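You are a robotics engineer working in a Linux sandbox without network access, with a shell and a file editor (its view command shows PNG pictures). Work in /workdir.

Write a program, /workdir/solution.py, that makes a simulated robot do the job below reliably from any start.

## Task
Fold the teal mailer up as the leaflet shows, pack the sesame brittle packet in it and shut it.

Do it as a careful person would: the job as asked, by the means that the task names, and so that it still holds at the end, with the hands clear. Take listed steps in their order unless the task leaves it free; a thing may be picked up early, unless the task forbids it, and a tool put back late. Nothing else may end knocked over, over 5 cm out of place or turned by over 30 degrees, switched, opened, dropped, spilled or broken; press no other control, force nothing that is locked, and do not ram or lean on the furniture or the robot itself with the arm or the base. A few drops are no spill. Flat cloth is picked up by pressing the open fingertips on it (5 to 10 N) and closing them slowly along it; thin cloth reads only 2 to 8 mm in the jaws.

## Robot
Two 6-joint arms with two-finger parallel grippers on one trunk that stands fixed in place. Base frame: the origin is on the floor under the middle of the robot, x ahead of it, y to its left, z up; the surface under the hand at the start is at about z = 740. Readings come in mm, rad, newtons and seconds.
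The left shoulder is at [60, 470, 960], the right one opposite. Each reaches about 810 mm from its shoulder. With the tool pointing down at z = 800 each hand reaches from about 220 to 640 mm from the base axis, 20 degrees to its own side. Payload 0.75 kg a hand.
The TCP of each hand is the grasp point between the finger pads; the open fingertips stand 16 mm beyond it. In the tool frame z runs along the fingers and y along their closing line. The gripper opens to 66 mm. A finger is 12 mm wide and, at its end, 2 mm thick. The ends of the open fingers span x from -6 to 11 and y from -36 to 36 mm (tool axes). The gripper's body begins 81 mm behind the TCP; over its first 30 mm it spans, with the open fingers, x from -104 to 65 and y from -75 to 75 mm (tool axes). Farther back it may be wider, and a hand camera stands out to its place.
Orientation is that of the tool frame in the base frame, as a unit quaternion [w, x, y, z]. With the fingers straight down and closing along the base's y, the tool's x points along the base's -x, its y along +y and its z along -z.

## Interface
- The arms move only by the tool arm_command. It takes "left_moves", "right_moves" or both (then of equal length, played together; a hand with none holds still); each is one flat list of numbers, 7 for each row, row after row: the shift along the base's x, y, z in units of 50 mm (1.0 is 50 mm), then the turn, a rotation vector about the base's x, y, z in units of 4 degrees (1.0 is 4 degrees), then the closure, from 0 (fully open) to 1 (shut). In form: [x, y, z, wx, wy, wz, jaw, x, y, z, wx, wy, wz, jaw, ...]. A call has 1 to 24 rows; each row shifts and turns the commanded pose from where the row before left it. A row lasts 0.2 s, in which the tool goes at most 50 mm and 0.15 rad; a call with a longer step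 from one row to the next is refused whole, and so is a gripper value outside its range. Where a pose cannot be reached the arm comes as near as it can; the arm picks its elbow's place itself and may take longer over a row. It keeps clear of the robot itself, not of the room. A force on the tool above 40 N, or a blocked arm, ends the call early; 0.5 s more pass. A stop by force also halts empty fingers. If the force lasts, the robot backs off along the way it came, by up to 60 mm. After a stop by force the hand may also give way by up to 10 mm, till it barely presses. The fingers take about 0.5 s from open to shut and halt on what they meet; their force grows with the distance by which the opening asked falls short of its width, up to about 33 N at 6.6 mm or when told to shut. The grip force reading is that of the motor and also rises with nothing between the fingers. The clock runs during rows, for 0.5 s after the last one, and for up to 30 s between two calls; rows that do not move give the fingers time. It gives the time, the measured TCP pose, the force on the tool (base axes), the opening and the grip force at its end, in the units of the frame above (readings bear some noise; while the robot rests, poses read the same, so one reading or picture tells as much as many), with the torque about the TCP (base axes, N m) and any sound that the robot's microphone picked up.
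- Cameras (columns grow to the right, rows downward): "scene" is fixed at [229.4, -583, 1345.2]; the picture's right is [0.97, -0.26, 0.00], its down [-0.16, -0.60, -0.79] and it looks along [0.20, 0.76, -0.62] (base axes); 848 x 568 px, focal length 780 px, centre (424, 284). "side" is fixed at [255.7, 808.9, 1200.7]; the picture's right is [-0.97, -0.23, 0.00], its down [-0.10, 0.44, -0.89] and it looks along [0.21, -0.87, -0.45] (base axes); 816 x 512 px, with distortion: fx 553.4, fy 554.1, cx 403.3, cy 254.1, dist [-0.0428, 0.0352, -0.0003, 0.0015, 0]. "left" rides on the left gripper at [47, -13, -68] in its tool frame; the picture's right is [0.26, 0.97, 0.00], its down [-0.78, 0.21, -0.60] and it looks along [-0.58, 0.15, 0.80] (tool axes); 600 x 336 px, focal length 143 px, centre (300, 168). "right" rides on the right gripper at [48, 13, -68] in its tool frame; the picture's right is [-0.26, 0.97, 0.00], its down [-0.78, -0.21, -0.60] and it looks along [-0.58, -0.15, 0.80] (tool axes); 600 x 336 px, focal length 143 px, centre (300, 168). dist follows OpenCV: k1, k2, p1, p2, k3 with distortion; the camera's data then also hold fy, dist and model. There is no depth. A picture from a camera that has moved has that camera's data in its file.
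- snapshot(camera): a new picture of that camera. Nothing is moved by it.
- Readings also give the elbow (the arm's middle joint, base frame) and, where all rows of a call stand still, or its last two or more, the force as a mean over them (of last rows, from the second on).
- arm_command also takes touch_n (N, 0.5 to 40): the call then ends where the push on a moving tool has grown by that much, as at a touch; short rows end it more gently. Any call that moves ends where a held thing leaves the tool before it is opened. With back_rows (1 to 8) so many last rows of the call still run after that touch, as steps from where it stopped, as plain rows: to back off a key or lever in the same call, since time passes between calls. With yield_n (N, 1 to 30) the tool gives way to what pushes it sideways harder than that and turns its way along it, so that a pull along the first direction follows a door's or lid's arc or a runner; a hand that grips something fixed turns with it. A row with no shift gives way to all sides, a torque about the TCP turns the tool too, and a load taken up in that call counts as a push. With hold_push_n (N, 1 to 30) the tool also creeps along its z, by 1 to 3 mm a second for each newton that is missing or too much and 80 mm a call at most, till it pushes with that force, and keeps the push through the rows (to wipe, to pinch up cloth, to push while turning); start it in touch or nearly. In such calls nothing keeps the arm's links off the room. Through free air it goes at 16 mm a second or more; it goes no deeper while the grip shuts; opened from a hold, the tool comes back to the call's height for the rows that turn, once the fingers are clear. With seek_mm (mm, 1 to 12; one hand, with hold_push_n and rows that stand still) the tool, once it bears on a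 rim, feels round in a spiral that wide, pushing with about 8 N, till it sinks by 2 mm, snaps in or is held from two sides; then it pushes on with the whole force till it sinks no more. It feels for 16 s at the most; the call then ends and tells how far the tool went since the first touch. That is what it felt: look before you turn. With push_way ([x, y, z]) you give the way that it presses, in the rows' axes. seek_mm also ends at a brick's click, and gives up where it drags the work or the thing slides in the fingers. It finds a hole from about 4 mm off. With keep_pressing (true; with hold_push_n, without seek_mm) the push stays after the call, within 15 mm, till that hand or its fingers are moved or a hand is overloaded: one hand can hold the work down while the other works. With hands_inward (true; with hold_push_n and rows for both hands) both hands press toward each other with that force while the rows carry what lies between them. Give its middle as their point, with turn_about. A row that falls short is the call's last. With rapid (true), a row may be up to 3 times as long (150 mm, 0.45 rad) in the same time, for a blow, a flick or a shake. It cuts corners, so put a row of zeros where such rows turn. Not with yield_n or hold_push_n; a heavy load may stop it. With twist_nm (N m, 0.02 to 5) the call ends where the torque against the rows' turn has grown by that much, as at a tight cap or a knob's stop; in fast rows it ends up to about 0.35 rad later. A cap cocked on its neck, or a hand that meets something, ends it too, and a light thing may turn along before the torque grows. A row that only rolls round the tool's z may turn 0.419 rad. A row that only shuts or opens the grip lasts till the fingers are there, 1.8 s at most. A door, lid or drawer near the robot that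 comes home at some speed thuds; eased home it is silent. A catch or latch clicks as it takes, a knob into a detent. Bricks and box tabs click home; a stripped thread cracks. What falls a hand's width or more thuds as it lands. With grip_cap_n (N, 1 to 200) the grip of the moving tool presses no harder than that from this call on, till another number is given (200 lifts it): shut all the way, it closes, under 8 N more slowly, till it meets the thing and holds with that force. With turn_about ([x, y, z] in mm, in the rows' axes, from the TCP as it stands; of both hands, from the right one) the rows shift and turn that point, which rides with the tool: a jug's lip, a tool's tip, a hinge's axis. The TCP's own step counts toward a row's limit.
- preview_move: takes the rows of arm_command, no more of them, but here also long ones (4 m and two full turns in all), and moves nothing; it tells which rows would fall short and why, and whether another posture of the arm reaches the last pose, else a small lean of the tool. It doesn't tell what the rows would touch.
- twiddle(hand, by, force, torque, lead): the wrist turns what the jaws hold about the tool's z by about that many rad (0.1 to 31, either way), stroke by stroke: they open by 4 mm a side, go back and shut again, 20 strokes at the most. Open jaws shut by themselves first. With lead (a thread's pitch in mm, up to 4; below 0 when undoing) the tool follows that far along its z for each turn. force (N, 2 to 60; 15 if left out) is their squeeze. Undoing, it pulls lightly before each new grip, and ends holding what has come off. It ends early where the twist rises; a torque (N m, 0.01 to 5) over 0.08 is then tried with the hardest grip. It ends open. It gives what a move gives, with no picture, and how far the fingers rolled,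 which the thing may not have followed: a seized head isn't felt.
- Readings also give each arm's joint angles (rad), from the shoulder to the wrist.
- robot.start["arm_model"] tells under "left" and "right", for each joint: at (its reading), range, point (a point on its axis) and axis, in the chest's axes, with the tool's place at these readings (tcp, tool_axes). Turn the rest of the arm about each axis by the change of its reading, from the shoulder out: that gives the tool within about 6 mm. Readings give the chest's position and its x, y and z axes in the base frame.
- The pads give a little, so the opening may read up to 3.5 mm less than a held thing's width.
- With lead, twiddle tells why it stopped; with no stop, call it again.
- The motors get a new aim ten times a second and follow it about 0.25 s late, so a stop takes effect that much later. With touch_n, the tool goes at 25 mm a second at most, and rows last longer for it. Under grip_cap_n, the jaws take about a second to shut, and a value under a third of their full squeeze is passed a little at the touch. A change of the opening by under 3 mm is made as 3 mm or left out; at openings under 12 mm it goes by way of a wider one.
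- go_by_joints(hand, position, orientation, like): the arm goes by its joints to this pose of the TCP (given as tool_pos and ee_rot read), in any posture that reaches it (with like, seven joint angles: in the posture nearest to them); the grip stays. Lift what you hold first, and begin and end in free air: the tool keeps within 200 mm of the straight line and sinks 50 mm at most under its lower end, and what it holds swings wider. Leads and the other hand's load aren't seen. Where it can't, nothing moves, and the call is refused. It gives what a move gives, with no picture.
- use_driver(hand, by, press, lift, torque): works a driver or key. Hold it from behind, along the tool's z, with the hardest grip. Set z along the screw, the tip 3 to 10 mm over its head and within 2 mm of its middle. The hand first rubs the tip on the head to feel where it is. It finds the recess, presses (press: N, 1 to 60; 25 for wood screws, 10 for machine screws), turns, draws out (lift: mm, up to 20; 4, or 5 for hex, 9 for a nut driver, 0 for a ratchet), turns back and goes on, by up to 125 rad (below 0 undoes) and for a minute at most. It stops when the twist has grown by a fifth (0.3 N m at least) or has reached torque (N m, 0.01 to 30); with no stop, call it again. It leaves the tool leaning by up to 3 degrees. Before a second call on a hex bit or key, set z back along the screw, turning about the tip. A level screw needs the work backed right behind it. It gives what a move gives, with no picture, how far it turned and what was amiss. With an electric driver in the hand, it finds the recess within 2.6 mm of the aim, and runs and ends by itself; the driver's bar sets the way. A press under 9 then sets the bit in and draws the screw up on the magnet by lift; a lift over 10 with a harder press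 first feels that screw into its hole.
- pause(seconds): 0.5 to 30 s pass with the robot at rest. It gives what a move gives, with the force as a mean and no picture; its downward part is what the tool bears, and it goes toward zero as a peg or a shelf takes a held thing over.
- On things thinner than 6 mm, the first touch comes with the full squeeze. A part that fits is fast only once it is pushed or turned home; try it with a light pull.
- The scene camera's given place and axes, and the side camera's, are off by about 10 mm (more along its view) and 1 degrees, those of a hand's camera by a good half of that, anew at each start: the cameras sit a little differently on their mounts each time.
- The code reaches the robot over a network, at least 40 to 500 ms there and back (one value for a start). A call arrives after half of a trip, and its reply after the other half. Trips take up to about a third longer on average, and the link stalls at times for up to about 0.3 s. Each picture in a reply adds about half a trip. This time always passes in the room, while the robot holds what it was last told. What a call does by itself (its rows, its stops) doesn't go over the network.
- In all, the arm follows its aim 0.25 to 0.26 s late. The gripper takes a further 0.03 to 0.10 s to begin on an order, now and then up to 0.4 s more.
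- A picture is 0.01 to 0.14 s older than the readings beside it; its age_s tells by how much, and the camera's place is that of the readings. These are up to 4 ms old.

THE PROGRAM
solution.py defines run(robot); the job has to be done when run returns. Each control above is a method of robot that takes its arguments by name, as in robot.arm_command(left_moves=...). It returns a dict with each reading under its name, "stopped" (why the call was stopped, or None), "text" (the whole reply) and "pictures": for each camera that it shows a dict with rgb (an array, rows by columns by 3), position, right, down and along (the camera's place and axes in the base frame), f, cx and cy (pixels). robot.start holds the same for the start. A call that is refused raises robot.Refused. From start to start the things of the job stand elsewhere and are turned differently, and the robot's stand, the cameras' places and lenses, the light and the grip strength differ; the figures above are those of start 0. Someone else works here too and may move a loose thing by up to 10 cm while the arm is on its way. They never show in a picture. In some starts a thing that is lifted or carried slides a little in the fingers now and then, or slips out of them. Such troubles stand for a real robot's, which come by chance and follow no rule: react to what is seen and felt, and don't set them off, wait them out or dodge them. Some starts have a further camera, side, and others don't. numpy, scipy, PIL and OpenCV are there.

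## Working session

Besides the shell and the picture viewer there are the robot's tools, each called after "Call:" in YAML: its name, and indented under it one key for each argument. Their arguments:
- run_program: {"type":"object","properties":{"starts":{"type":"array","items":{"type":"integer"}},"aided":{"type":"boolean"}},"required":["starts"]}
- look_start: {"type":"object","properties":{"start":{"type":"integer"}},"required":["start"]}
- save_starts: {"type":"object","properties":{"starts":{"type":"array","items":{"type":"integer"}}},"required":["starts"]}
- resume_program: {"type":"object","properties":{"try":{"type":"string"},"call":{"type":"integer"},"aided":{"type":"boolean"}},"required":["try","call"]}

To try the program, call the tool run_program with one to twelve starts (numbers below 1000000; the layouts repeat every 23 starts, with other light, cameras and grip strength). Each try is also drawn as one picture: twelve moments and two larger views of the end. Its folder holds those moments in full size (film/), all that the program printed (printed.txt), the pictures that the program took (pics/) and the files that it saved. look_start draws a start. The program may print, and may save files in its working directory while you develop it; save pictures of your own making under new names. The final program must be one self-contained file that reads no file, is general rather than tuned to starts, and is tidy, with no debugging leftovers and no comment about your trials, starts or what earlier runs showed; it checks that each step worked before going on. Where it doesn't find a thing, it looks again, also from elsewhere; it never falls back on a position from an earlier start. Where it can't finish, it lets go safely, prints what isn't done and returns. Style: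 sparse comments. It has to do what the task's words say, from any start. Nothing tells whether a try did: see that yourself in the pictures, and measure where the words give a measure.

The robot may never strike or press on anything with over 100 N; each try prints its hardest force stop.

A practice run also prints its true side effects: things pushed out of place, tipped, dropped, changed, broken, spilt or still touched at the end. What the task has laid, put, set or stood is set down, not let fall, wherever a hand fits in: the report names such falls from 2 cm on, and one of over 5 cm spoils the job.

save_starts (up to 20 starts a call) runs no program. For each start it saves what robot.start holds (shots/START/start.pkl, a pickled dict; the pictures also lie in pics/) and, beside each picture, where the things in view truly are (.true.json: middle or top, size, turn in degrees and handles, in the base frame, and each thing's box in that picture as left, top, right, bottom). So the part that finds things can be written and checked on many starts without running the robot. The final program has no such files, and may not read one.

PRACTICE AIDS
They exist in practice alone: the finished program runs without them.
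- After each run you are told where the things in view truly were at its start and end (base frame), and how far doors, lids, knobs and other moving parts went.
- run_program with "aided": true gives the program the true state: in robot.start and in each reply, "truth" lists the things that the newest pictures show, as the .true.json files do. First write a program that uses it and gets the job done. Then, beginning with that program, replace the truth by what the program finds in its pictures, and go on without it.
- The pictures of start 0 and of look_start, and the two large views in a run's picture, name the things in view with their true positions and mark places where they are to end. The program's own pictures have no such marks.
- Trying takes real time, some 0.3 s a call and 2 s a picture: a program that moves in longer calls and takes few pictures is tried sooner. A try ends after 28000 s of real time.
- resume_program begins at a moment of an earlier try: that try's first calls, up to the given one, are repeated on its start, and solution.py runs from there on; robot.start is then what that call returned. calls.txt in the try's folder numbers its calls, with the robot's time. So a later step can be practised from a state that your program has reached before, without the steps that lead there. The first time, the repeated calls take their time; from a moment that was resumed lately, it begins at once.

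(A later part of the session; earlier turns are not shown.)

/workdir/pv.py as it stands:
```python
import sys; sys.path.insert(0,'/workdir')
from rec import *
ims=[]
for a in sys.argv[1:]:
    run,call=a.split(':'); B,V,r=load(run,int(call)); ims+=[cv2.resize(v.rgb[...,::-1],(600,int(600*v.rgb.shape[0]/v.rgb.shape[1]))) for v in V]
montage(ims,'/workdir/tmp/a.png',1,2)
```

Call:
run_program:
  starts: [4602,4604,4606,4609,4613,4620]
  aided: true

```text
start 4602: the program ran to its end; ended at 924 s after 635 calls; force stops 0; side effects: sesame brittle packet was let fall 5 cm into its place; picture: runs/071_start4602/film.png
truly, at the start (base frame, mm): teal mailer middle [410.0, 189.0, 741.0], turned 6.0 degrees; sesame brittle packet middle [400.0, -60.0, 753.0], turned -159.0 degrees; teal mailer inside top [409.0, 193.0, 743.0], turned 6.0 degrees; teal mailer left front ear middle [312.0, 99.0, 741.0], turned to -0.0 degrees (shut 90.0, open 0.0); teal mailer front wall middle [418.0, 109.0, 741.0], turned to 0.0 degrees (shut 90.0, open 0.0); teal mailer left outer wall middle [298.0, 177.0, 741.0], turned to -0.0 degrees (shut 90.0, open 0.0); carbon cartridge middle [445.0, -265.0, 776.0], turned 90.0 degrees; teal mailer lid middle [393.0, 347.0, 741.0], turned to -0.0 degrees (shut 90.0, open 0.0); teal mailer left wall top middle [268.0, 174.0, 741.0], turned to -0.0 degrees (shut 90.0, open 0.0); filter lever middle [336.0, -260.0, 749.0], turned -120.0 degrees; teal mailer back wall middle [401.0, 269.0, 741.0], turned to -0.0 degrees (shut 90.0, open 0.0); teal mailer right front ear middle [523.0, 121.0, 741.0], turned to -0.0 degrees (shut 90.0, open 0.0); teal mailer left inner wall middle [239.0, 171.0, 741.0], turned to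 -0.0 degrees (shut 90.0, open 0.0); teal mailer left lid wing middle [300.0, 339.0, 741.0], turned to 0.0 degrees (shut 90.0, open 0.0); teal mailer tuck flap middle [386.0, 422.0, 741.0], turned to -0.0 degrees (shut 90.0, open 0.0); teal mailer left back ear middle [296.0, 256.0, 741.0], turned to 0.0 degrees (shut 90.0, open 0.0)
truly, at the end (base frame, mm): teal mailer middle [374.0, -8.0, 741.0], turned -15.0 degrees; sesame brittle packet middle [467.0, -115.0, 764.0], turned -148.0 degrees; teal mailer inside top [375.0, -4.0, 743.0], turned -15.0 degrees; teal mailer tuck flap middle [406.0, 107.0, 894.0], turned to 55.9 degrees (shut 90.0, open 0.0); teal mailer left lid wing middle [322.0, 85.0, 847.0], turned to 90.6 degrees (shut 90.0, open 0.0); carbon cartridge middle [445.0, -265.0, 776.0], turned 90.0 degrees; filter lever middle [336.0, -260.0, 749.0], turned -120.0 degrees; teal mailer lid middle [398.0, 79.0, 833.0], turned to -41.7 degrees (shut 90.0, open 0.0); teal mailer front wall middle [360.0, -60.0, 768.0], turned to 89.9 degrees (shut 90.0, open 0.0); rubber seal middle [375.0, -350.0, 746.0], turned 90.0 degrees; teal mailer right lid wing middle [465.0, 46.0, 847.0], turned to 91.7 degrees (shut 90.0, open 0.0); teal mailer right wall top middle [454.0, -30.0, 795.0], turned to 82.1 degrees (shut 90.0, open 0.0); teal mailer left wall top middle [294.0, 14.0, 795.0], turned to 82.1 degrees (shut 90.0, open 0.0); pleated sleeve middle [555.0, -300.0, 782.0], turned 90.0 degrees; teal mailer right inner wall middle [450.0, -29.0, 769.0], turned to 97.1 degrees (shut 90.0, open 0.0); teal mailer right outer wall middle [457.0, -31.0, 768.0], turned to 89.5 degrees (shut 90.0, open 0.0)
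truly, parts that move: teal mailer left front ear turns from 90 (shut) to 0 (open) degrees: -0 at the start, -9.6 to 152.5 on the way, 89.5 at the end; teal mailer front wall turns from 90 (shut) to 0 (open) degrees: 0 at the start, 0 to 139.3 on the way, 89.9 at the end; teal mailer left outer wall turns from 90 (shut) to 0 (open) degrees: -0 at the start, -0 to 90.5 on the way, 89.5 at the end; teal mailer lid turns from 90 (shut) to 0 (open) degrees: -0 at the start, -75.3 to 19.3 on the way, -41.7 at the end; teal mailer left wall top turns from 90 (shut) to 0 (open) degrees: -0 at the start, -0.1 to 99.4 on the way, 82.1 at the end; teal mailer back wall turns from 90 (shut) to 0 (open) degrees: -0 at the start, -0.7 to 160.9 on the way, 89.3 at the end; teal mailer right front ear turns from 90 (shut) to 0 (open) degrees: -0 at the start, -9.6 to 157.7 on the way, 89.5 at the end; teal mailer left inner wall turns from 90 (shut) to 0 (open) degrees: -0 at the start, -0.1 to 110.4 on the way, 97 at the end

start 4604: the program ran to its end; ended at 1092 s after 685 calls; force stops 0; side effects: brittle was dropped, not set down; sesame brittle packet was let fall 7 cm into its place; picture: runs/071_start4604/film.png
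truly, at the start (base frame, mm): teal mailer middle [374.0, 102.0, 741.0], turned -125.0 degrees; sesame brittle packet middle [358.0, -127.0, 753.0], turned 17.0 degrees; teal mailer inside top [378.0, 100.0, 743.0], turned -125.0 degrees; teal mailer right back ear middle [379.0, -30.0, 741.0], turned to 0.0 degrees (shut 90.0, open 0.0); teal mailer right wall top middle [293.0, -15.0, 741.0], turned to 0.0 degrees (shut 90.0, open 0.0); teal mailer right inner wall middle [277.0, -39.0, 741.0], turned to 0.0 degrees (shut 90.0, open 0.0); teal mailer right outer wall middle [310.0, 10.0, 741.0], turned to -0.0 degrees (shut 90.0, open 0.0); teal mailer right lid wing middle [453.0, -66.0, 741.0], turned to 0.0 degrees (shut 90.0, open 0.0); teal mailer back wall middle [441.0, 56.0, 741.0], turned to -0.0 degrees (shut 90.0, open 0.0); teal mailer right front ear middle [249.0, 60.0, 741.0], turned to -0.0 degrees (shut 90.0, open 0.0); teal mailer lid middle [506.0, 12.0, 741.0], turned to -0.0 degrees (shut 90.0, open 0.0); teal mailer front wall middle [308.0, 148.0, 741.0], turned to 0.0 degrees (shut 90.0, open 0.0); teal mailer left front ear middle [369.0, 234.0, 741.0], turned to -0.0 degrees (shut 90.0, open 0.0); teal mailer left outer wall middle [438.0, 195.0, 741.0], turned to -0.0 degrees (shut 90.0, open 0.0); teal mailer tuck flap middle [567.0, -31.0, 741.0], turned to -0.0 degrees (shut 90.0, open 0.0); carbon cartridge middle [445.0, -315.0, 776.0], turned 90.0 degrees
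truly, at the end (base frame, mm): teal mailer middle [376.0, -9.0, 741.0], turned -16.0 degrees; sesame brittle packet middle [450.0, -157.0, 753.0], turned -1.0 degrees; teal mailer inside top [377.0, -5.0, 743.0], turned -16.0 degrees; teal mailer tuck flap middle [408.0, 106.0, 894.0], turned to 55.9 degrees (shut 90.0, open 0.0); teal mailer left lid wing middle [326.0, 84.0, 847.0], turned to 93.0 degrees (shut 90.0, open 0.0); teal mailer lid middle [400.0, 77.0, 833.0], turned to -42.2 degrees (shut 90.0, open 0.0); carbon cartridge middle [445.0, -315.0, 776.0], turned 90.0 degrees; filter lever middle [336.0, -309.0, 749.0], turned -120.0 degrees; teal mailer front wall middle [362.0, -61.0, 768.0], turned to 89.6 degrees (shut 90.0, open 0.0); teal mailer right lid wing middle [468.0, 44.0, 847.0], turned to 90.9 degrees (shut 90.0, open 0.0); teal mailer right wall top middle [456.0, -31.0, 795.0], turned to 81.5 degrees (shut 90.0, open 0.0); holder bar middle [435.0, 421.0, 750.0], turned -180.0 degrees; rubber seal middle [375.0, -400.0, 746.0], turned 90.0 degrees; teal mailer left wall top middle [296.0, 13.0, 795.0], turned to 79.7 degrees (shut 90.0, open 0.0); teal mailer left front ear middle [288.0, -17.0, 767.0], turned to 89.5 degrees (shut 90.0, open 0.0); teal mailer right inner wall middle [452.0, -30.0, 770.0], turned to 97.6 degrees (shut 90.0, open 0.0)
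truly, parts that move: teal mailer right back ear turns from 90 (shut) to 0 (open) degrees: 0 at the start, -26.3 to 152.1 on the way, 89.5 at the end; teal mailer right wall top turns from 90 (shut) to 0 (open) degrees: 0 at the start, -0.2 to 99.3 on the way, 81.5 at the end; teal mailer right inner wall turns from 90 (shut) to 0 (open) degrees: 0 at the start, 0 to 106.7 on the way, 97.6 at the end; teal mailer right outer wall turns from 90 (shut) to 0 (open) degrees: -0 at the start, -0.8 to 90.5 on the way, 89.5 at the end; teal mailer right lid wing turns from 90 (shut) to 0 (open) degrees: 0 at the start, 0 to 157.7 on the way, 90.9 at the end; teal mailer back wall turns from 90 (shut) to 0 (open) degrees: -0 at the start, -0.2 to 147.1 on the way, 89.7 at the end; teal mailer right front ear turns from 90 (shut) to 0 (open) degrees: -0 at the start, -6.6 to 155.8 on the way, 89.5 at the end; teal mailer lid turns from 90 (shut) to 0 (open) degrees: -0 at the start, -75.7 to 28.5 on the way, -42.2 at the end

start 4606: the program ran to its end; ended at 901 s after 580 calls; force stops 0; side effects: none; picture: runs/071_start4606/film.png
truly, at the start (base frame, mm): teal mailer middle [319.0, 191.0, 741.0], turned -83.0 degrees; sesame brittle packet middle [436.0, -4.0, 753.0], turned -103.0 degrees; teal mailer inside top [323.0, 192.0, 743.0], turned -83.0 degrees; teal mailer right front ear middle [254.0, 76.0, 741.0], turned to -0.0 degrees (shut 90.0, open 0.0); teal mailer right wall top middle [337.0, 50.0, 741.0], turned to 0.0 degrees (shut 90.0, open 0.0); teal mailer right inner wall middle [341.0, 21.0, 741.0], turned to 0.0 degrees (shut 90.0, open 0.0); teal mailer right outer wall middle [333.0, 80.0, 741.0], turned to -0.0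 degrees (shut 90.0, open 0.0); holder bar middle [385.0, 521.0, 750.0], turned -180.0 degrees; teal mailer right back ear middle [411.0, 96.0, 741.0], turned to 0.0 degrees (shut 90.0, open 0.0); teal mailer front wall middle [239.0, 181.0, 741.0], turned to 0.0 degrees (shut 90.0, open 0.0); holder bar middle [385.0, 573.0, 750.0], turned -180.0 degrees; teal mailer left back ear middle [384.0, 306.0, 741.0], turned to 0.0 degrees (shut 90.0, open 0.0); teal mailer left lid wing middle [466.0, 305.0, 741.0], turned to 0.0 degrees (shut 90.0, open 0.0); teal mailer left inner wall middle [297.0, 362.0, 741.0], turned to 0.0 degrees (shut 90.0, open 0.0); teal mailer left wall top middle [301.0, 332.0, 741.0], turned to 0.0 degrees (shut 90.0, open 0.0); teal mailer left outer wall middle [304.0, 303.0, 741.0], turned to -0.0 degrees (shut 90.0, open 0.0)
truly, at the end (base frame, mm): teal mailer middle [369.0, -7.0, 741.0], turned -17.0 degrees; teal mailer inside top [370.0, -3.0, 743.0], turned -17.0 degrees; teal mailer lid middle [369.0, -6.0, 792.0], turned to 91.5 degrees (shut 90.0, open 0.0); teal mailer front wall middle [353.0, -59.0, 768.0], turned to 89.4 degrees (shut 90.0, open 0.0); teal mailer tuck flap middle [354.0, -56.0, 767.0], turned to 88.0 degrees (shut 90.0, open 0.0); teal mailer right wall top middle [448.0, -31.0, 795.0], turned to 83.7 degrees (shut 90.0, open 0.0); teal mailer left wall top middle [290.0, 17.0, 795.0], turned to 82.4 degrees (shut 90.0, open 0.0); teal mailer right lid wing middle [440.0, -28.0, 773.0], turned to 89.3 degrees (shut 90.0, open 0.0); teal mailer back wall middle [384.0, 45.0, 768.0], turned to 91.0 degrees (shut 90.0, open 0.0); teal mailer right inner wall middle [444.0, -30.0, 769.0], turned to 95.5 degrees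 (shut 90.0, open 0.0); teal mailer left lid wing middle [297.0, 16.0, 773.0], turned to 88.8 degrees (shut 90.0, open 0.0); teal mailer left front ear middle [281.0, -12.0, 767.0], turned to 89.5 degrees (shut 90.0, open 0.0); teal mailer right outer wall middle [451.0, -32.0, 768.0], turned to 89.5 degrees (shut 90.0, open 0.0); teal mailer left inner wall middle [293.0, 16.0, 769.0], turned to 96.8 degrees (shut 90.0, open 0.0); teal mailer left outer wall middle [286.0, 18.0, 768.0], turned to 89.5 degrees (shut 90.0, open 0.0); carbon cartridge middle [395.0, -215.0, 776.0], turned 90.0 degrees
truly, parts that move: teal mailer right front ear turns from 90 (shut) to 0 (open) degrees: -0 at the start, -7.8 to 156.1 on the way, 89.5 at the end; teal mailer right wall top turns from 90 (shut) to 0 (open) degrees: 0 at the start, -0.3 to 99.4 on the way, 83.7 at the end; teal mailer right inner wall turns from 90 (shut) to 0 (open) degrees: 0 at the start, -0.1 to 107 on the way, 95.5 at the end; teal mailer right outer wall turns from 90 (shut) to 0 (open) degrees: -0 at the start, -0.2 to 90.5 on the way, 89.5 at the end; teal mailer right back ear turns from 90 (shut) to 0 (open) degrees: 0 at the start, -71.3 to 146.1 on the way, 89.5 at the end; teal mailer front wall turns from 90 (shut) to 0 (open) degrees: 0 at the start, 0 to 138.5 on the way, 89.4 at the end; teal mailer left back ear turns from 90 (shut) to 0 (open) degrees: 0 at the start, -71.3 to 147.4 on the way, 89.5 at the end; teal mailer left lid wing turns from 90 (shut) to 0 (open) degrees: 0 at the start, 0 to 159 on the way, 88.8 at the end

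start 4609: the program ran to its end; ended at 915 s after 562 calls; force stops 0; side effects: none; picture: runs/071_start4609/film.png
truly, at the start (base frame, mm): teal mailer middle [422.0, 189.0, 741.0], turned -93.0 degrees; sesame brittle packet middle [542.0, 5.0, 753.0], turned 164.0 degrees; teal mailer inside top [426.0, 189.0, 743.0], turned -93.0 degrees; cartridge stopper middle [375.0, -635.0, 771.0], turned 90.0 degrees; spout stand middle [375.0, -675.0, 753.0], turned -90.0 degrees; teal mailer left wall top middle [431.0, 331.0, 742.0], turned to -0.0 degrees (shut 90.0, open 0.0); teal mailer left outer wall middle [429.0, 301.0, 742.0], turned to -0.0 degrees (shut 90.0, open 0.0); teal mailer left inner wall middle [432.0, 360.0, 742.0], turned to -0.0 degrees (shut 90.0, open 0.0); teal mailer left front ear middle [349.0, 299.0, 742.0], turned to -0.0 degrees (shut 90.0, open 0.0); teal mailer left back ear middle [508.0, 290.0, 741.0], turned to 0.0 degrees (shut 90.0, open 0.0); water filter base middle [504.0, -490.0, 769.0], turned -90.0 degrees; holder bar middle [435.0, 471.0, 750.0], turned -180.0 degrees; teal mailer front wall middle [342.0, 193.0, 742.0], turned to 0.0 degrees (shut 90.0, open 0.0); teal mailer back wall middle [503.0, 184.0, 741.0], turned to -0.0 degrees (shut 90.0, open 0.0); teal mailer left lid wing middle [588.0, 273.0, 741.0], turned to 0.0 degrees (shut 90.0, open 0.0); holder bar middle [435.0, 523.0, 750.0], turned -180.0 degrees
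truly, at the end (base frame, mm): teal mailer middle [369.0, -38.0, 741.0], turned -15.0 degrees; teal mailer inside top [370.0, -34.0, 743.0], turned -15.0 degrees; teal mailer lid middle [369.0, -37.0, 792.0], turned to 91.5 degrees (shut 90.0, open 0.0); teal mailer front wall middle [355.0, -90.0, 768.0], turned to 89.4 degrees (shut 90.0, open 0.0); teal mailer tuck flap middle [356.0, -87.0, 767.0], turned to 88.0 degrees (shut 90.0, open 0.0); teal mailer right wall top middle [449.0, -59.0, 795.0], turned to 82.8 degrees (shut 90.0, open 0.0); teal mailer left wall top middle [290.0, -16.0, 795.0], turned to 81.0 degrees (shut 90.0, open 0.0); teal mailer back wall middle [383.0, 14.0, 768.0], turned to 91.0 degrees (shut 90.0, open 0.0); teal mailer left lid wing middle [298.0, -18.0, 773.0], turned to 91.4 degrees (shut 90.0, open 0.0); teal mailer right inner wall middle [445.0, -58.0, 769.0], turned to 96.4 degrees (shut 90.0, open 0.0); teal mailer left front ear middle [282.0, -46.0, 767.0], turned to 89.5 degrees (shut 90.0, open 0.0); teal mailer left inner wall middle [293.0, -17.0, 770.0], turned to 98.1 degrees (shut 90.0, open 0.0); teal mailer right outer wall middle [452.0, -60.0, 768.0], turned to 89.5 degrees (shut 90.0, open 0.0); teal mailer left outer wall middle [286.0, -15.0, 768.0], turned to 89.5 degrees (shut 90.0, open 0.0); teal mailer left back ear middle [297.0, 13.0, 766.0], turned to 89.5 degrees (shut 90.0, open 0.0); filter lever middle [336.0, -260.0, 749.0], turned -120.0 degrees
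truly, parts that move: teal mailer left wall top turns from 90 (shut) to 0 (open) degrees: -0 at the start, -0 to 98.8 on the way, 81 at the end; teal mailer left outer wall turns from 90 (shut) to 0 (open) degrees: -0 at the start, -0.5 to 90.5 on the way, 89.5 at the end; teal mailer left inner wall turns from 90 (shut) to 0 (open) degrees: -0 at the start, -0.1 to 109.6 on the way, 98.1 at the end; teal mailer left front ear turns from 90 (shut) to 0 (open) degrees: -0 at the start, -8.7 to 154 on the way, 89.5 at the end; teal mailer left back ear turns from 90 (shut) to 0 (open) degrees: 0 at the start, -51.8 to 154.3 on the way, 89.5 at the end; teal mailer front wall turns from 90 (shut) to 0 (open) degrees: 0 at the start, 0 to 138.9 on the way, 89.4 at the end; teal mailer back wall turns from 90 (shut) to 0 (open) degrees: -0 at the start, -1 to 154.3 on the way, 91 at the end; teal mailer left lid wing turns from 90 (shut) to 0 (open) degrees: 0 at the start, 0 to 158.4 on the way, 91.4 at the end

start 4613: the program ran to its end; ended at 1004 s after 500 calls; force stops 0; side effects: brittle was dropped, not set down; sesame brittle packet was let fall 7 cm into its place; picture: runs/071_start4613/film.png
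truly, at the start (base frame, mm): teal mailer middle [361.0, 9.0, 741.0], turned -118.0 degrees; sesame brittle packet middle [348.0, -232.0, 753.0], turned -161.0 degrees; teal mailer inside top [364.0, 8.0, 743.0], turned -118.0 degrees; teal mailer right lid wing middle [459.0, -148.0, 741.0], turned to 0.0 degrees (shut 90.0, open 0.0); teal mailer right back ear middle [381.0, -121.0, 741.0], turned to 0.0 degrees (shut 90.0, open 0.0); teal mailer right inner wall middle [280.0, -142.0, 741.0], turned to 0.0 degrees (shut 90.0, open 0.0); teal mailer left front ear middle [340.0, 140.0, 741.0], turned to -0.0 degrees (shut 90.0, open 0.0); teal mailer front wall middle [290.0, 47.0, 741.0], turned to 0.0 degrees (shut 90.0, open 0.0); teal mailer right wall top middle [294.0, -116.0, 741.0], turned to 0.0 degrees (shut 90.0, open 0.0); teal mailer left outer wall middle [413.0, 109.0, 741.0], turned to -0.0 degrees (shut 90.0, open 0.0); teal mailer right outer wall middle [308.0, -90.0, 741.0], turned to -0.0 degrees (shut 90.0, open 0.0); teal mailer left wall top middle [427.0, 135.0, 741.0], turned to 0.0 degrees (shut 90.0, open 0.0); carbon cartridge middle [395.0, -415.0, 776.0], turned 90.0 degrees; teal mailer left inner wall middle [441.0, 161.0, 741.0], turned to 0.0 degrees (shut 90.0, open 0.0); teal mailer lid middle [502.0, -65.0, 741.0], turned to -0.0 degrees (shut 90.0, open 0.0); teal mailer left back ear middle [480.0, 66.0, 741.0], turned to 0.0 degrees (shut 90.0, open 0.0)
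truly, at the end (base frame, mm): teal mailer inside top [375.0, -23.0, 743.0], turned -16.0 degrees; teal mailer lid middle [374.0, -27.0, 792.0], turned to 91.5 degrees (shut 90.0, open 0.0); teal mailer front wall middle [359.0, -80.0, 768.0], turned to 89.4 degrees (shut 90.0, open 0.0); teal mailer tuck flap middle [360.0, -77.0, 767.0], turned to 88.0 degrees (shut 90.0, open 0.0); teal mailer right wall top middle [453.0, -50.0, 795.0], turned to 81.7 degrees (shut 90.0, open 0.0); teal mailer left wall top middle [294.0, -5.0, 795.0], turned to 81.9 degrees (shut 90.0, open 0.0); teal mailer back wall middle [388.0, 24.0, 768.0], turned to 91.0 degrees (shut 90.0, open 0.0); teal mailer left lid wing middle [302.0, -7.0, 773.0], turned to 91.1 degrees (shut 90.0, open 0.0); teal mailer left front ear middle [286.0, -34.0, 767.0], turned to 89.5 degrees (shut 90.0, open 0.0); teal mailer right inner wall middle [450.0, -49.0, 769.0], turned to 97.5 degrees (shut 90.0, open 0.0); teal mailer left inner wall middle [298.0, -6.0, 769.0], turned to 97.3 degrees (shut 90.0, open 0.0); teal mailer right outer wall middle [456.0, -51.0, 768.0], turned to 89.5 degrees (shut 90.0, open 0.0); teal mailer left outer wall middle [291.0, -4.0, 768.0], turned to 89.5 degrees (shut 90.0, open 0.0); holder bar middle [385.0, 321.0, 750.0], turned -180.0 degrees; holder bar middle [385.0, 373.0, 750.0], turned -180.0 degrees; leaflet middle [732.0, 4.0, 873.0], turned -92.0 degrees
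truly, parts that move: teal mailer right lid wing turns from 90 (shut) to 0 (open) degrees: 0 at the start, 0 to 157.1 on the way, 91.5 at the end; teal mailer right back ear turns from 90 (shut) to 0 (open) degrees: 0 at the start, -71.8 to 150.1 on the way, 89.5 at the end; teal mailer right inner wall turns from 90 (shut) to 0 (open) degrees: 0 at the start, 0 to 102.2 on the way, 97.5 at the end; teal mailer left front ear turns from 90 (shut) to 0 (open) degrees: -0 at the start, -10.5 to 157.4 on the way, 89.5 at the end; teal mailer front wall turns from 90 (shut) to 0 (open) degrees: 0 at the start, 0 to 139.7 on the way, 89.4 at the end; teal mailer right wall top turns from 90 (shut) to 0 (open) degrees: 0 at the start, -0.3 to 99.5 on the way, 81.7 at the end; teal mailer left outer wall turns from 90 (shut) to 0 (open) degrees: -0 at the start, -0.1 to 90.5 on the way, 89.5 at the end; teal mailer right outer wall turns from 90 (shut) to 0 (open) degrees: -0 at the start, -2.1 to 90.5 on the way, 89.5 at the end

start 4620: the program ran to its end; ended at 1110 s after 578 calls; force stops 0; side effects: none; picture: runs/071_start4620/film.png
truly, at the start (base frame, mm): teal mailer middle [485.0, 98.0, 741.0], turned 48.0 degrees; sesame brittle packet middle [520.0, -143.0, 753.0], turned -151.0 degrees; teal mailer inside top [482.0, 101.0, 743.0], turned 48.0 degrees; teal mailer left inner wall middle [370.0, -29.0, 741.0], turned to 0.0 degrees (shut 90.0, open 0.0); teal mailer left wall top middle [389.0, -7.0, 741.0], turned to 0.0 degrees (shut 90.0, open 0.0); teal mailer left outer wall middle [409.0, 15.0, 741.0], turned to -0.0 degrees (shut 90.0, open 0.0); teal mailer lid middle [367.0, 205.0, 741.0], turned to -0.0 degrees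 (shut 90.0, open 0.0); teal mailer left front ear middle [472.0, -33.0, 741.0], turned to -0.0 degrees (shut 90.0, open 0.0); teal mailer back wall middle [425.0, 152.0, 741.0], turned to -0.0 degrees (shut 90.0, open 0.0); teal mailer tuck flap middle [311.0, 256.0, 741.0], turned to -0.0 degrees (shut 90.0, open 0.0); teal mailer left lid wing middle [303.0, 137.0, 741.0], turned to 0.0 degrees (shut 90.0, open 0.0); teal mailer right lid wing middle [429.0, 275.0, 741.0], turned to 0.0 degrees (shut 90.0, open 0.0); teal mailer left back ear middle [355.0, 73.0, 741.0], turned to 0.0 degrees (shut 90.0, open 0.0); teal mailer right back ear middle [498.0, 230.0, 741.0], turned to 0.0 degrees (shut 90.0, open 0.0); filter lever middle [436.0, -310.0, 749.0], turned -120.0 degrees; teal mailer right outer wall middle [561.0, 181.0, 741.0], turned to -0.0 degrees (shut 90.0, open 0.0)
truly, at the end (base frame, mm): teal mailer middle [392.0, -24.0, 741.0], turned -13.0 degrees; teal mailer inside top [393.0, -20.0, 743.0], turned -13.0 degrees; teal mailer lid middle [392.0, -24.0, 792.0], turned to 91.5 degrees (shut 90.0, open 0.0); teal mailer front wall middle [380.0, -77.0, 768.0], turned to 89.4 degrees (shut 90.0, open 0.0); teal mailer tuck flap middle [380.0, -74.0, 767.0], turned to 88.0 degrees (shut 90.0, open 0.0); teal mailer right wall top middle [472.0, -43.0, 795.0], turned to 82.8 degrees (shut 90.0, open 0.0); teal mailer left wall top middle [311.0, -6.0, 795.0], turned to 82.1 degrees (shut 90.0, open 0.0); teal mailer right lid wing middle [464.0, -40.0, 773.0], turned to 92.1 degrees (shut 90.0, open 0.0); teal mailer back wall middle [404.0, 28.0, 768.0], turned to 91.0 degrees (shut 90.0, open 0.0); teal mailer right inner wall middle [469.0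, -42.0, 769.0], turned to 96.4 degrees (shut 90.0, open 0.0); teal mailer left lid wing middle [320.0, -8.0, 773.0], turned to 92.2 degrees (shut 90.0, open 0.0); teal mailer left front ear middle [304.0, -36.0, 767.0], turned to 89.5 degrees (shut 90.0, open 0.0); teal mailer right outer wall middle [476.0, -44.0, 768.0], turned to 89.5 degrees (shut 90.0, open 0.0); teal mailer left inner wall middle [315.0, -7.0, 769.0], turned to 97.1 degrees (shut 90.0, open 0.0); teal mailer left outer wall middle [308.0, -5.0, 768.0], turned to 89.5 degrees (shut 90.0, open 0.0); filter lever middle [436.0, -310.0, 749.0], turned -120.0 degrees
truly, parts that move: teal mailer left inner wall turns from 90 (shut) to 0 (open) degrees: 0 at the start, 0 to 109.2 on the way, 97.1 at the end; teal mailer left wall top turns from 90 (shut) to 0 (open) degrees: 0 at the start, 0 to 99.3 on the way, 82.1 at the end; teal mailer left outer wall turns from 90 (shut) to 0 (open) degrees: -0 at the start, -0 to 90.5 on the way, 89.5 at the end; teal mailer lid turns from 90 (shut) to 0 (open) degrees: -0 at the start, -72.1 to 91.5 on the way, 91.5 at the end; teal mailer left front ear turns from 90 (shut) to 0 (open) degrees: -0 at the start, -9.1 to 157.5 on the way, 89.5 at the end; teal mailer back wall turns from 90 (shut) to 0 (open) degrees: -0 at the start, -0.6 to 161.5 on the way, 91 at the end; teal mailer tuck flap turns from 90 (shut) to 0 (open) degrees: -0 at the start, -4.7 to 122.1 on the way, 88 at the end; teal mailer left lid wing turns from 90 (shut) to 0 (open) degrees: 0 at the start, 0 to 158.6 on the way, 92.2 at the end
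```

```bash
cd /workdir; for s in 4602 4604 4613; do echo "## $s"; awk '/packet inside try 0/{p=1} p' runs/071_start$s/log.txt | grep -v "look\|inspect" | cut -c1-120 | head -42; done; grep -H SLIP runs/071*/log.txt | cut -c1-90;  ./sm 071 100 12 | grep -v "packet\|SLIP\|slip"
```

```text
## 4602
== 432 the packet inside try 0 cpu 35 
438 slid  [ -7.9 -52.8  35.1] F [ -7 -10   2] max 5 12
445 packet seen [ 557. -152.   44.] 0.93 
   true [555.0, -144.0, 753.0] -135.0 0
447 packet seen [ 557.  -151.2   44. ] 0.93 
   true [555.0, -144.0, 753.0] -135.0 0
  > SLIP 0.55 [103.7 -45.   84.8]
457 TROUBLE slip 
== 470 the packet inside try 1 cpu 38 
475 packet seen [ 519.  -148.8  -80. ] 0.45 
   true [467.0, -115.0, 764.0] -148.0 90
480 packet seen [ 467. -114.   41.] 0.41 
   true [467.0, -115.0, 764.0] -148.0 90
485 packet seen [ 469.8 -118.    18. ] 0.39 
   true [467.0, -115.0, 764.0] -148.0 90
490 packet seen [ 484.2 -138.    37. ] 0.47 
   true [467.0, -115.0, 764.0] -148.0 90
490 TROUBLE the packet is nowhere to be seen 
== 503 the packet inside try 2 cpu 48 
508 packet seen [ 515.  -150.2   94. ] 0.43 
   true [467.0, -115.0, 764.0] -148.0 90
513 packet seen [ 510. -150.   71.] 0.41 
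   true [467.0, -115.0, 764.0] -148.0 90
518 packet seen [ 467. -114.   40.] 0.40 
   true [467.0, -115.0, 764.0] -148.0 90
523 packet seen [ 530.8 -146.   -78. ] 0.45 
   true [467.0, -115.0, 764.0] -148.0 90
523 TROUBLE the packet is nowhere to be seen 
== 536 the packet inside try 3 cpu 59 
541 packet seen [ 527. -150.  -76.] 0.44 
   true [467.0, -115.0, 764.0] -148.0 90
546 packet seen [ 515.2 -148.5   77. ] 0.41 
   true [467.0, -115.0, 764.0] -148.0 90
551 packet seen [ 471. -128.   44.] 0.39 
   true [467.0, -115.0, 764.0] -148.0 90
556 packet seen [ 510.8 -145.5   71. ] 0.45 
   true [467.0, -115.0, 764.0] -148.0 90
556 TROUBLE the packet is nowhere to be seen 
== 569 the packet inside try 4 cpu 69 
574 packet seen [ 527. -150.  -76.] 0.46 
   true [467.0, -115.0, 764.0] -148.0 90
579 packet seen [ 516.  -149.2   76. ] 0.41 
## 4604
== 480 the packet inside try 0 cpu 53 
486 slid  tilt 1 [ -8.2 -53.5  30.1] F [ -6 -12   2] max 6 13
494 packet seen [ 534.  -198.5    0. ] 0.83 
   true [536.0, -193.0, 753.0] 0.0 0
496 packet seen [ 533.2 -198.8    0. ] 0.81 
   true [536.0, -193.0, 753.0] 0.0 0
  > SLIP 0.55 [ 99.7 -68.7  86. ]
506 TROUBLE slip i+=98
== 520 the packet inside try 1 cpu 56 
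525 packet seen [ 451.  -200.8   41. ] 0.52 
   true [450.0, -157.0, 753.0] -1.0 180
530 packet seen [ 447. -186.    0.] 0.52 
   true [450.0, -157.0, 753.0] -1.0 180
535 packet seen [ 436.5 -180.   -14. ] 0.51 
   true [450.0, -157.0, 753.0] -1.0 180
540 packet seen [ 434.5 -197.5  -41. ] 0.52 
   true [450.0, -157.0, 753.0] -1.0 180
540 TROUBLE the packet is nowhere to be seen 
== 553 the packet inside try 2 cpu 66 
558 packet seen [ 447.  -202.2   42. ] 0.52 
   true [450.0, -157.0, 753.0] -1.0 180
563 packet seen [ 444.8 -186.    -1. ] 0.52 
   true [450.0, -157.0, 753.0] -1.0 180
568 packet seen [ 436.5 -180.   -14. ] 0.50 
   true [450.0, -157.0, 753.0] -1.0 180
573 packet seen [ 439.  -198.2  -41. ] 0.53 
   true [450.0, -157.0, 753.0] -1.0 180
573 TROUBLE the packet is nowhere to be seen 
== 586 the packet inside try 3 cpu 77 
591 packet seen [ 451.  -201.5   42. ] 0.54 
   true [450.0, -157.0, 753.0] -1.0 180
596 packet seen [ 438.2 -198.   -37. ] 0.50 
   true [450.0, -157.0, 753.0] -1.0 180
601 packet seen [ 449.8 -178.2   -8. ] 0.51 
   true [450.0, -157.0, 753.0] -1.0 180
606 packet seen [ 439. -199.  -41.] 0.53 
   true [450.0, -157.0, 753.0] -1.0 180
606 TROUBLE the packet is nowhere to be seen 
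== 619 the packet inside try 4 cpu 87 
624 packet seen [ 447.  -203.8   42. ] 0.53 
   true [450.0, -157.0, 753.0] -1.0 180
629 packet seen [ 437.5 -198.   -37. ] 0.50 
## 4613
== 409 the packet inside try 0 cpu 29 
415 slid  tilt 1 [ -8.9 -54.9  35.1] F [ -6 -12   1] max 4 13
422 packet seen [ 347.8 -231.    19. ] 0.81 
   true [348.0, -232.0, 753.0] -161.0 0
424 packet seen [ 347. -231.   19.] 0.84 
   true [348.0, -232.0, 753.0] -161.0 0
  > SLIP 1 [-1.2 -3.9 86.9]
434 TROUBLE slip 
== 447 the packet inside try 1 cpu 32 
452 packet seen [374. -22. -15.] 0.89 
   true [376.0, -20.0, 756.0] 165.0 0
== 456 the lid shut try 0 cpu 35 
462 clamped  [ -8.3 -55.4  29.8] F [-2 -4 15] max 2 15
467 lid forward lid=9 tilt 1 [ -1.3  37.9 136.6] F [-9  6  3] max 11 15
470 lid free lid=-2 [ 0.8 90.9 49.5] F [-8  2  4] max 9 16
== 475 the lid shut try 1 cpu 36 
476 backed  [ 0.6 53.5 41.4] F [-9  5  5] max 11 8
481 shut 86 45.8 T=57 [ -1.2  63.5 190.1] F [ 5 19  3] max 6 19
482 shut 100 45.8 lid=10 T=64 [ -0.9  30.6 177.7] F [ 5 16  2] max 5 16
483 shut 115 45.8 lid=27 T=80 [ -1.    1.6 152.4] F [ 4 12  1] max 5 12
484 shut 130 45.8 lid=43 T=90 [ -1.  -17.1 125.3] F [ 4 10  0] max 4 11
485 shut 143 35.3 lid=56 T=95 [ -1.  -31.3 100.4] F [5 8 0] max 3 9
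486 shut 145 33.2 lid=60 T=118 [ -0.2 -24.   89.8] F [ -4 -14   4] max 5 15
487 shut 152 37.1 lid=62 [ -0.1 -23.5  83.1] F [ 0 -2  7] max 4 7
488 shut 160 40.9 lid=70 [ -0.  -23.2  72. ] F [-1 -6  8] max 5 10
489 down B=91 T=103 [ -0.7 -29.4  73.8] F [ -2 -10   2] max 3 10
490 down  [ -1.7 -41.8  73.1] F [ 4 12 -1] max 2 12
491 down lid=88 T=92 [ -1.6 -45.8  56.1] F [-2 -1  5] max 3 5
492 down lid=92 T=88 [ -1.  -44.4  52.1] F [-2 -3 19] max 2 19
493 pressed  [ -1.  -44.4  52.1] F [-2 -3 19] max 2 19
494 left  [ -0.8 -65.3 134. ] F [ 0  2 -6] max 1 5
500 doubt ['tuck']   0.78/231 [86 65 81 79] @ 372 -27 -16 err -2 0 0 
LEFT []
END 500 [374. -27. -16.] {'w+': 92, 'be+': 90, 'i+': 98, 'fe-': 90, 'F': 89, 't+': 82, 'o-': 90, 'o+': 90, 't-': 82, 'i-
runs/071_start4602/log.txt:  > SLIP 0.75 [  71.2 -319.4   28.9]
runs/071_start4602/log.txt:  > SLIP 0.55 [103.7 -45.   84.8]
runs/071_start4604/log.txt:  > SLIP 1 [156.1 307.9  30.2]
runs/071_start4604/log.txt:  > SLIP 0.55 [ 99.7 -68.7  86. ]
runs/071_start4606/log.txt:  > SLIP 0.2 [224.9 105.9  28.8]
runs/071_start4606/log.txt:  > SLIP 0.55 [ 83.3 -39.7  88.9]
runs/071_start4609/log.txt:  > SLIP 0.4 [271.7 107.7  31.1]
runs/071_start4609/log.txt:  > SLIP 0.2 [178.6 -64.8  86.8]
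runs/071_start4613/log.txt:  > SLIP 1 [-1.2 -3.9 86.9]
runs/071_start4620/log.txt:  > SLIP 0.2 [-161.6 -202.2   32.6]
runs/071_start4620/log.txt:  > SLIP 0.4 [116.2 -85.1  84.6]
#### 071_start4602
410 doubt ['right wing']   0.84/316 [79 70 91 87] @ 365 3 -89 err 3 -4 0 
#### 071_start4604
== 129 the front wall creased try 1 cpu 18 
215 doubt ['left back ear', 'right back ear']   0.85/365 [81 85 87 86] @ 359 29 -25 err -2 -4 0 !be+
454 doubt ['right wing']   0.88/254 [88 68 87 91] @ 363 8 -90 err 0 -5 0 
#### 071_start4606
386 doubt ['left wing']   0.89/239 [82 93 84 86] @ 365 26 -89 err 4 1 1 
LEFT []
#### 071_start4609
426 doubt ['right wing']   0.88/157 [84 77 87 91] @ 364 7 -90 err -1 1 1 
537 doubt ['lid', 'tuck']   0.77/176 [65 66 92 84] @ 372 -21 -12 err -1 1 1 
LEFT []
#### 071_start4613
362 doubt ['left wing']   0.82/228 [85 85 71 82] @ 366 3 -89 err -1 1 0 !w-87
LEFT []
#### 071_start4620
412 doubt ['left wing']   0.83/317 [82 89 50 90] @ 402 2 -90 err 6 -1 -1 !w-88
LEFT []
```

```bash
cd /workdir && python3 pv.py 071_start4602:480 071_start4604:530 && cat pk4.py | head -40
```

```text
import sys,pickle,re,time; sys.path.insert(0,'/workdir')
from rec import *
for d in sorted(glob.glob('runs/06[25]_*')):
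    R=pickle.load(open(d+'/recs.pkl','rb')); L={int(m[1]):m[2] for m in re.finditer(r'(\d+) packet seen (None|\[.*?\])',open(d+'/log.txt').read())}
    last=None; o=[]
    for r in R:
        if 'see_packet' not in r['stage']: continue
        n=r['call']; old=L.get(n); old=None if old in(None,'None') else np.array(old[1:-1].split(),float)
        st=r['stage'][r['stage'].index('see_packet')-1]
        if st=='seek_packet' or (old is None and last is None): last=old if old is not None else last; continue
        inbox=st=='put_packet' and 'pack' in r['stage']
        near=old if old is not None else r['pose'] if inbox else last
        B,V,_=load(os.path.basename(d),n); [B.aim(v,B.x) for v in V]
        s,p=find_packet(V,near+[7,-9,0],(40,40) if st=='put_packet' else (110,110),TABLE+26+2.7*inbox)
        e=p-near; e[2]=wrap(2*e[2])/2
        o.append(f"{st[0]}{'B' if inbox else ''}{'?' if old is None else ''}{100*s:.0f}"+('' if np.abs(e).max()<1.6 else str(e.round().astype(int)).replace(' ',',')))
        last=old if old is not None else last
        if len(o)>9: break
    print(d[7:].replace('_start','_'),*o,flush=True)
```

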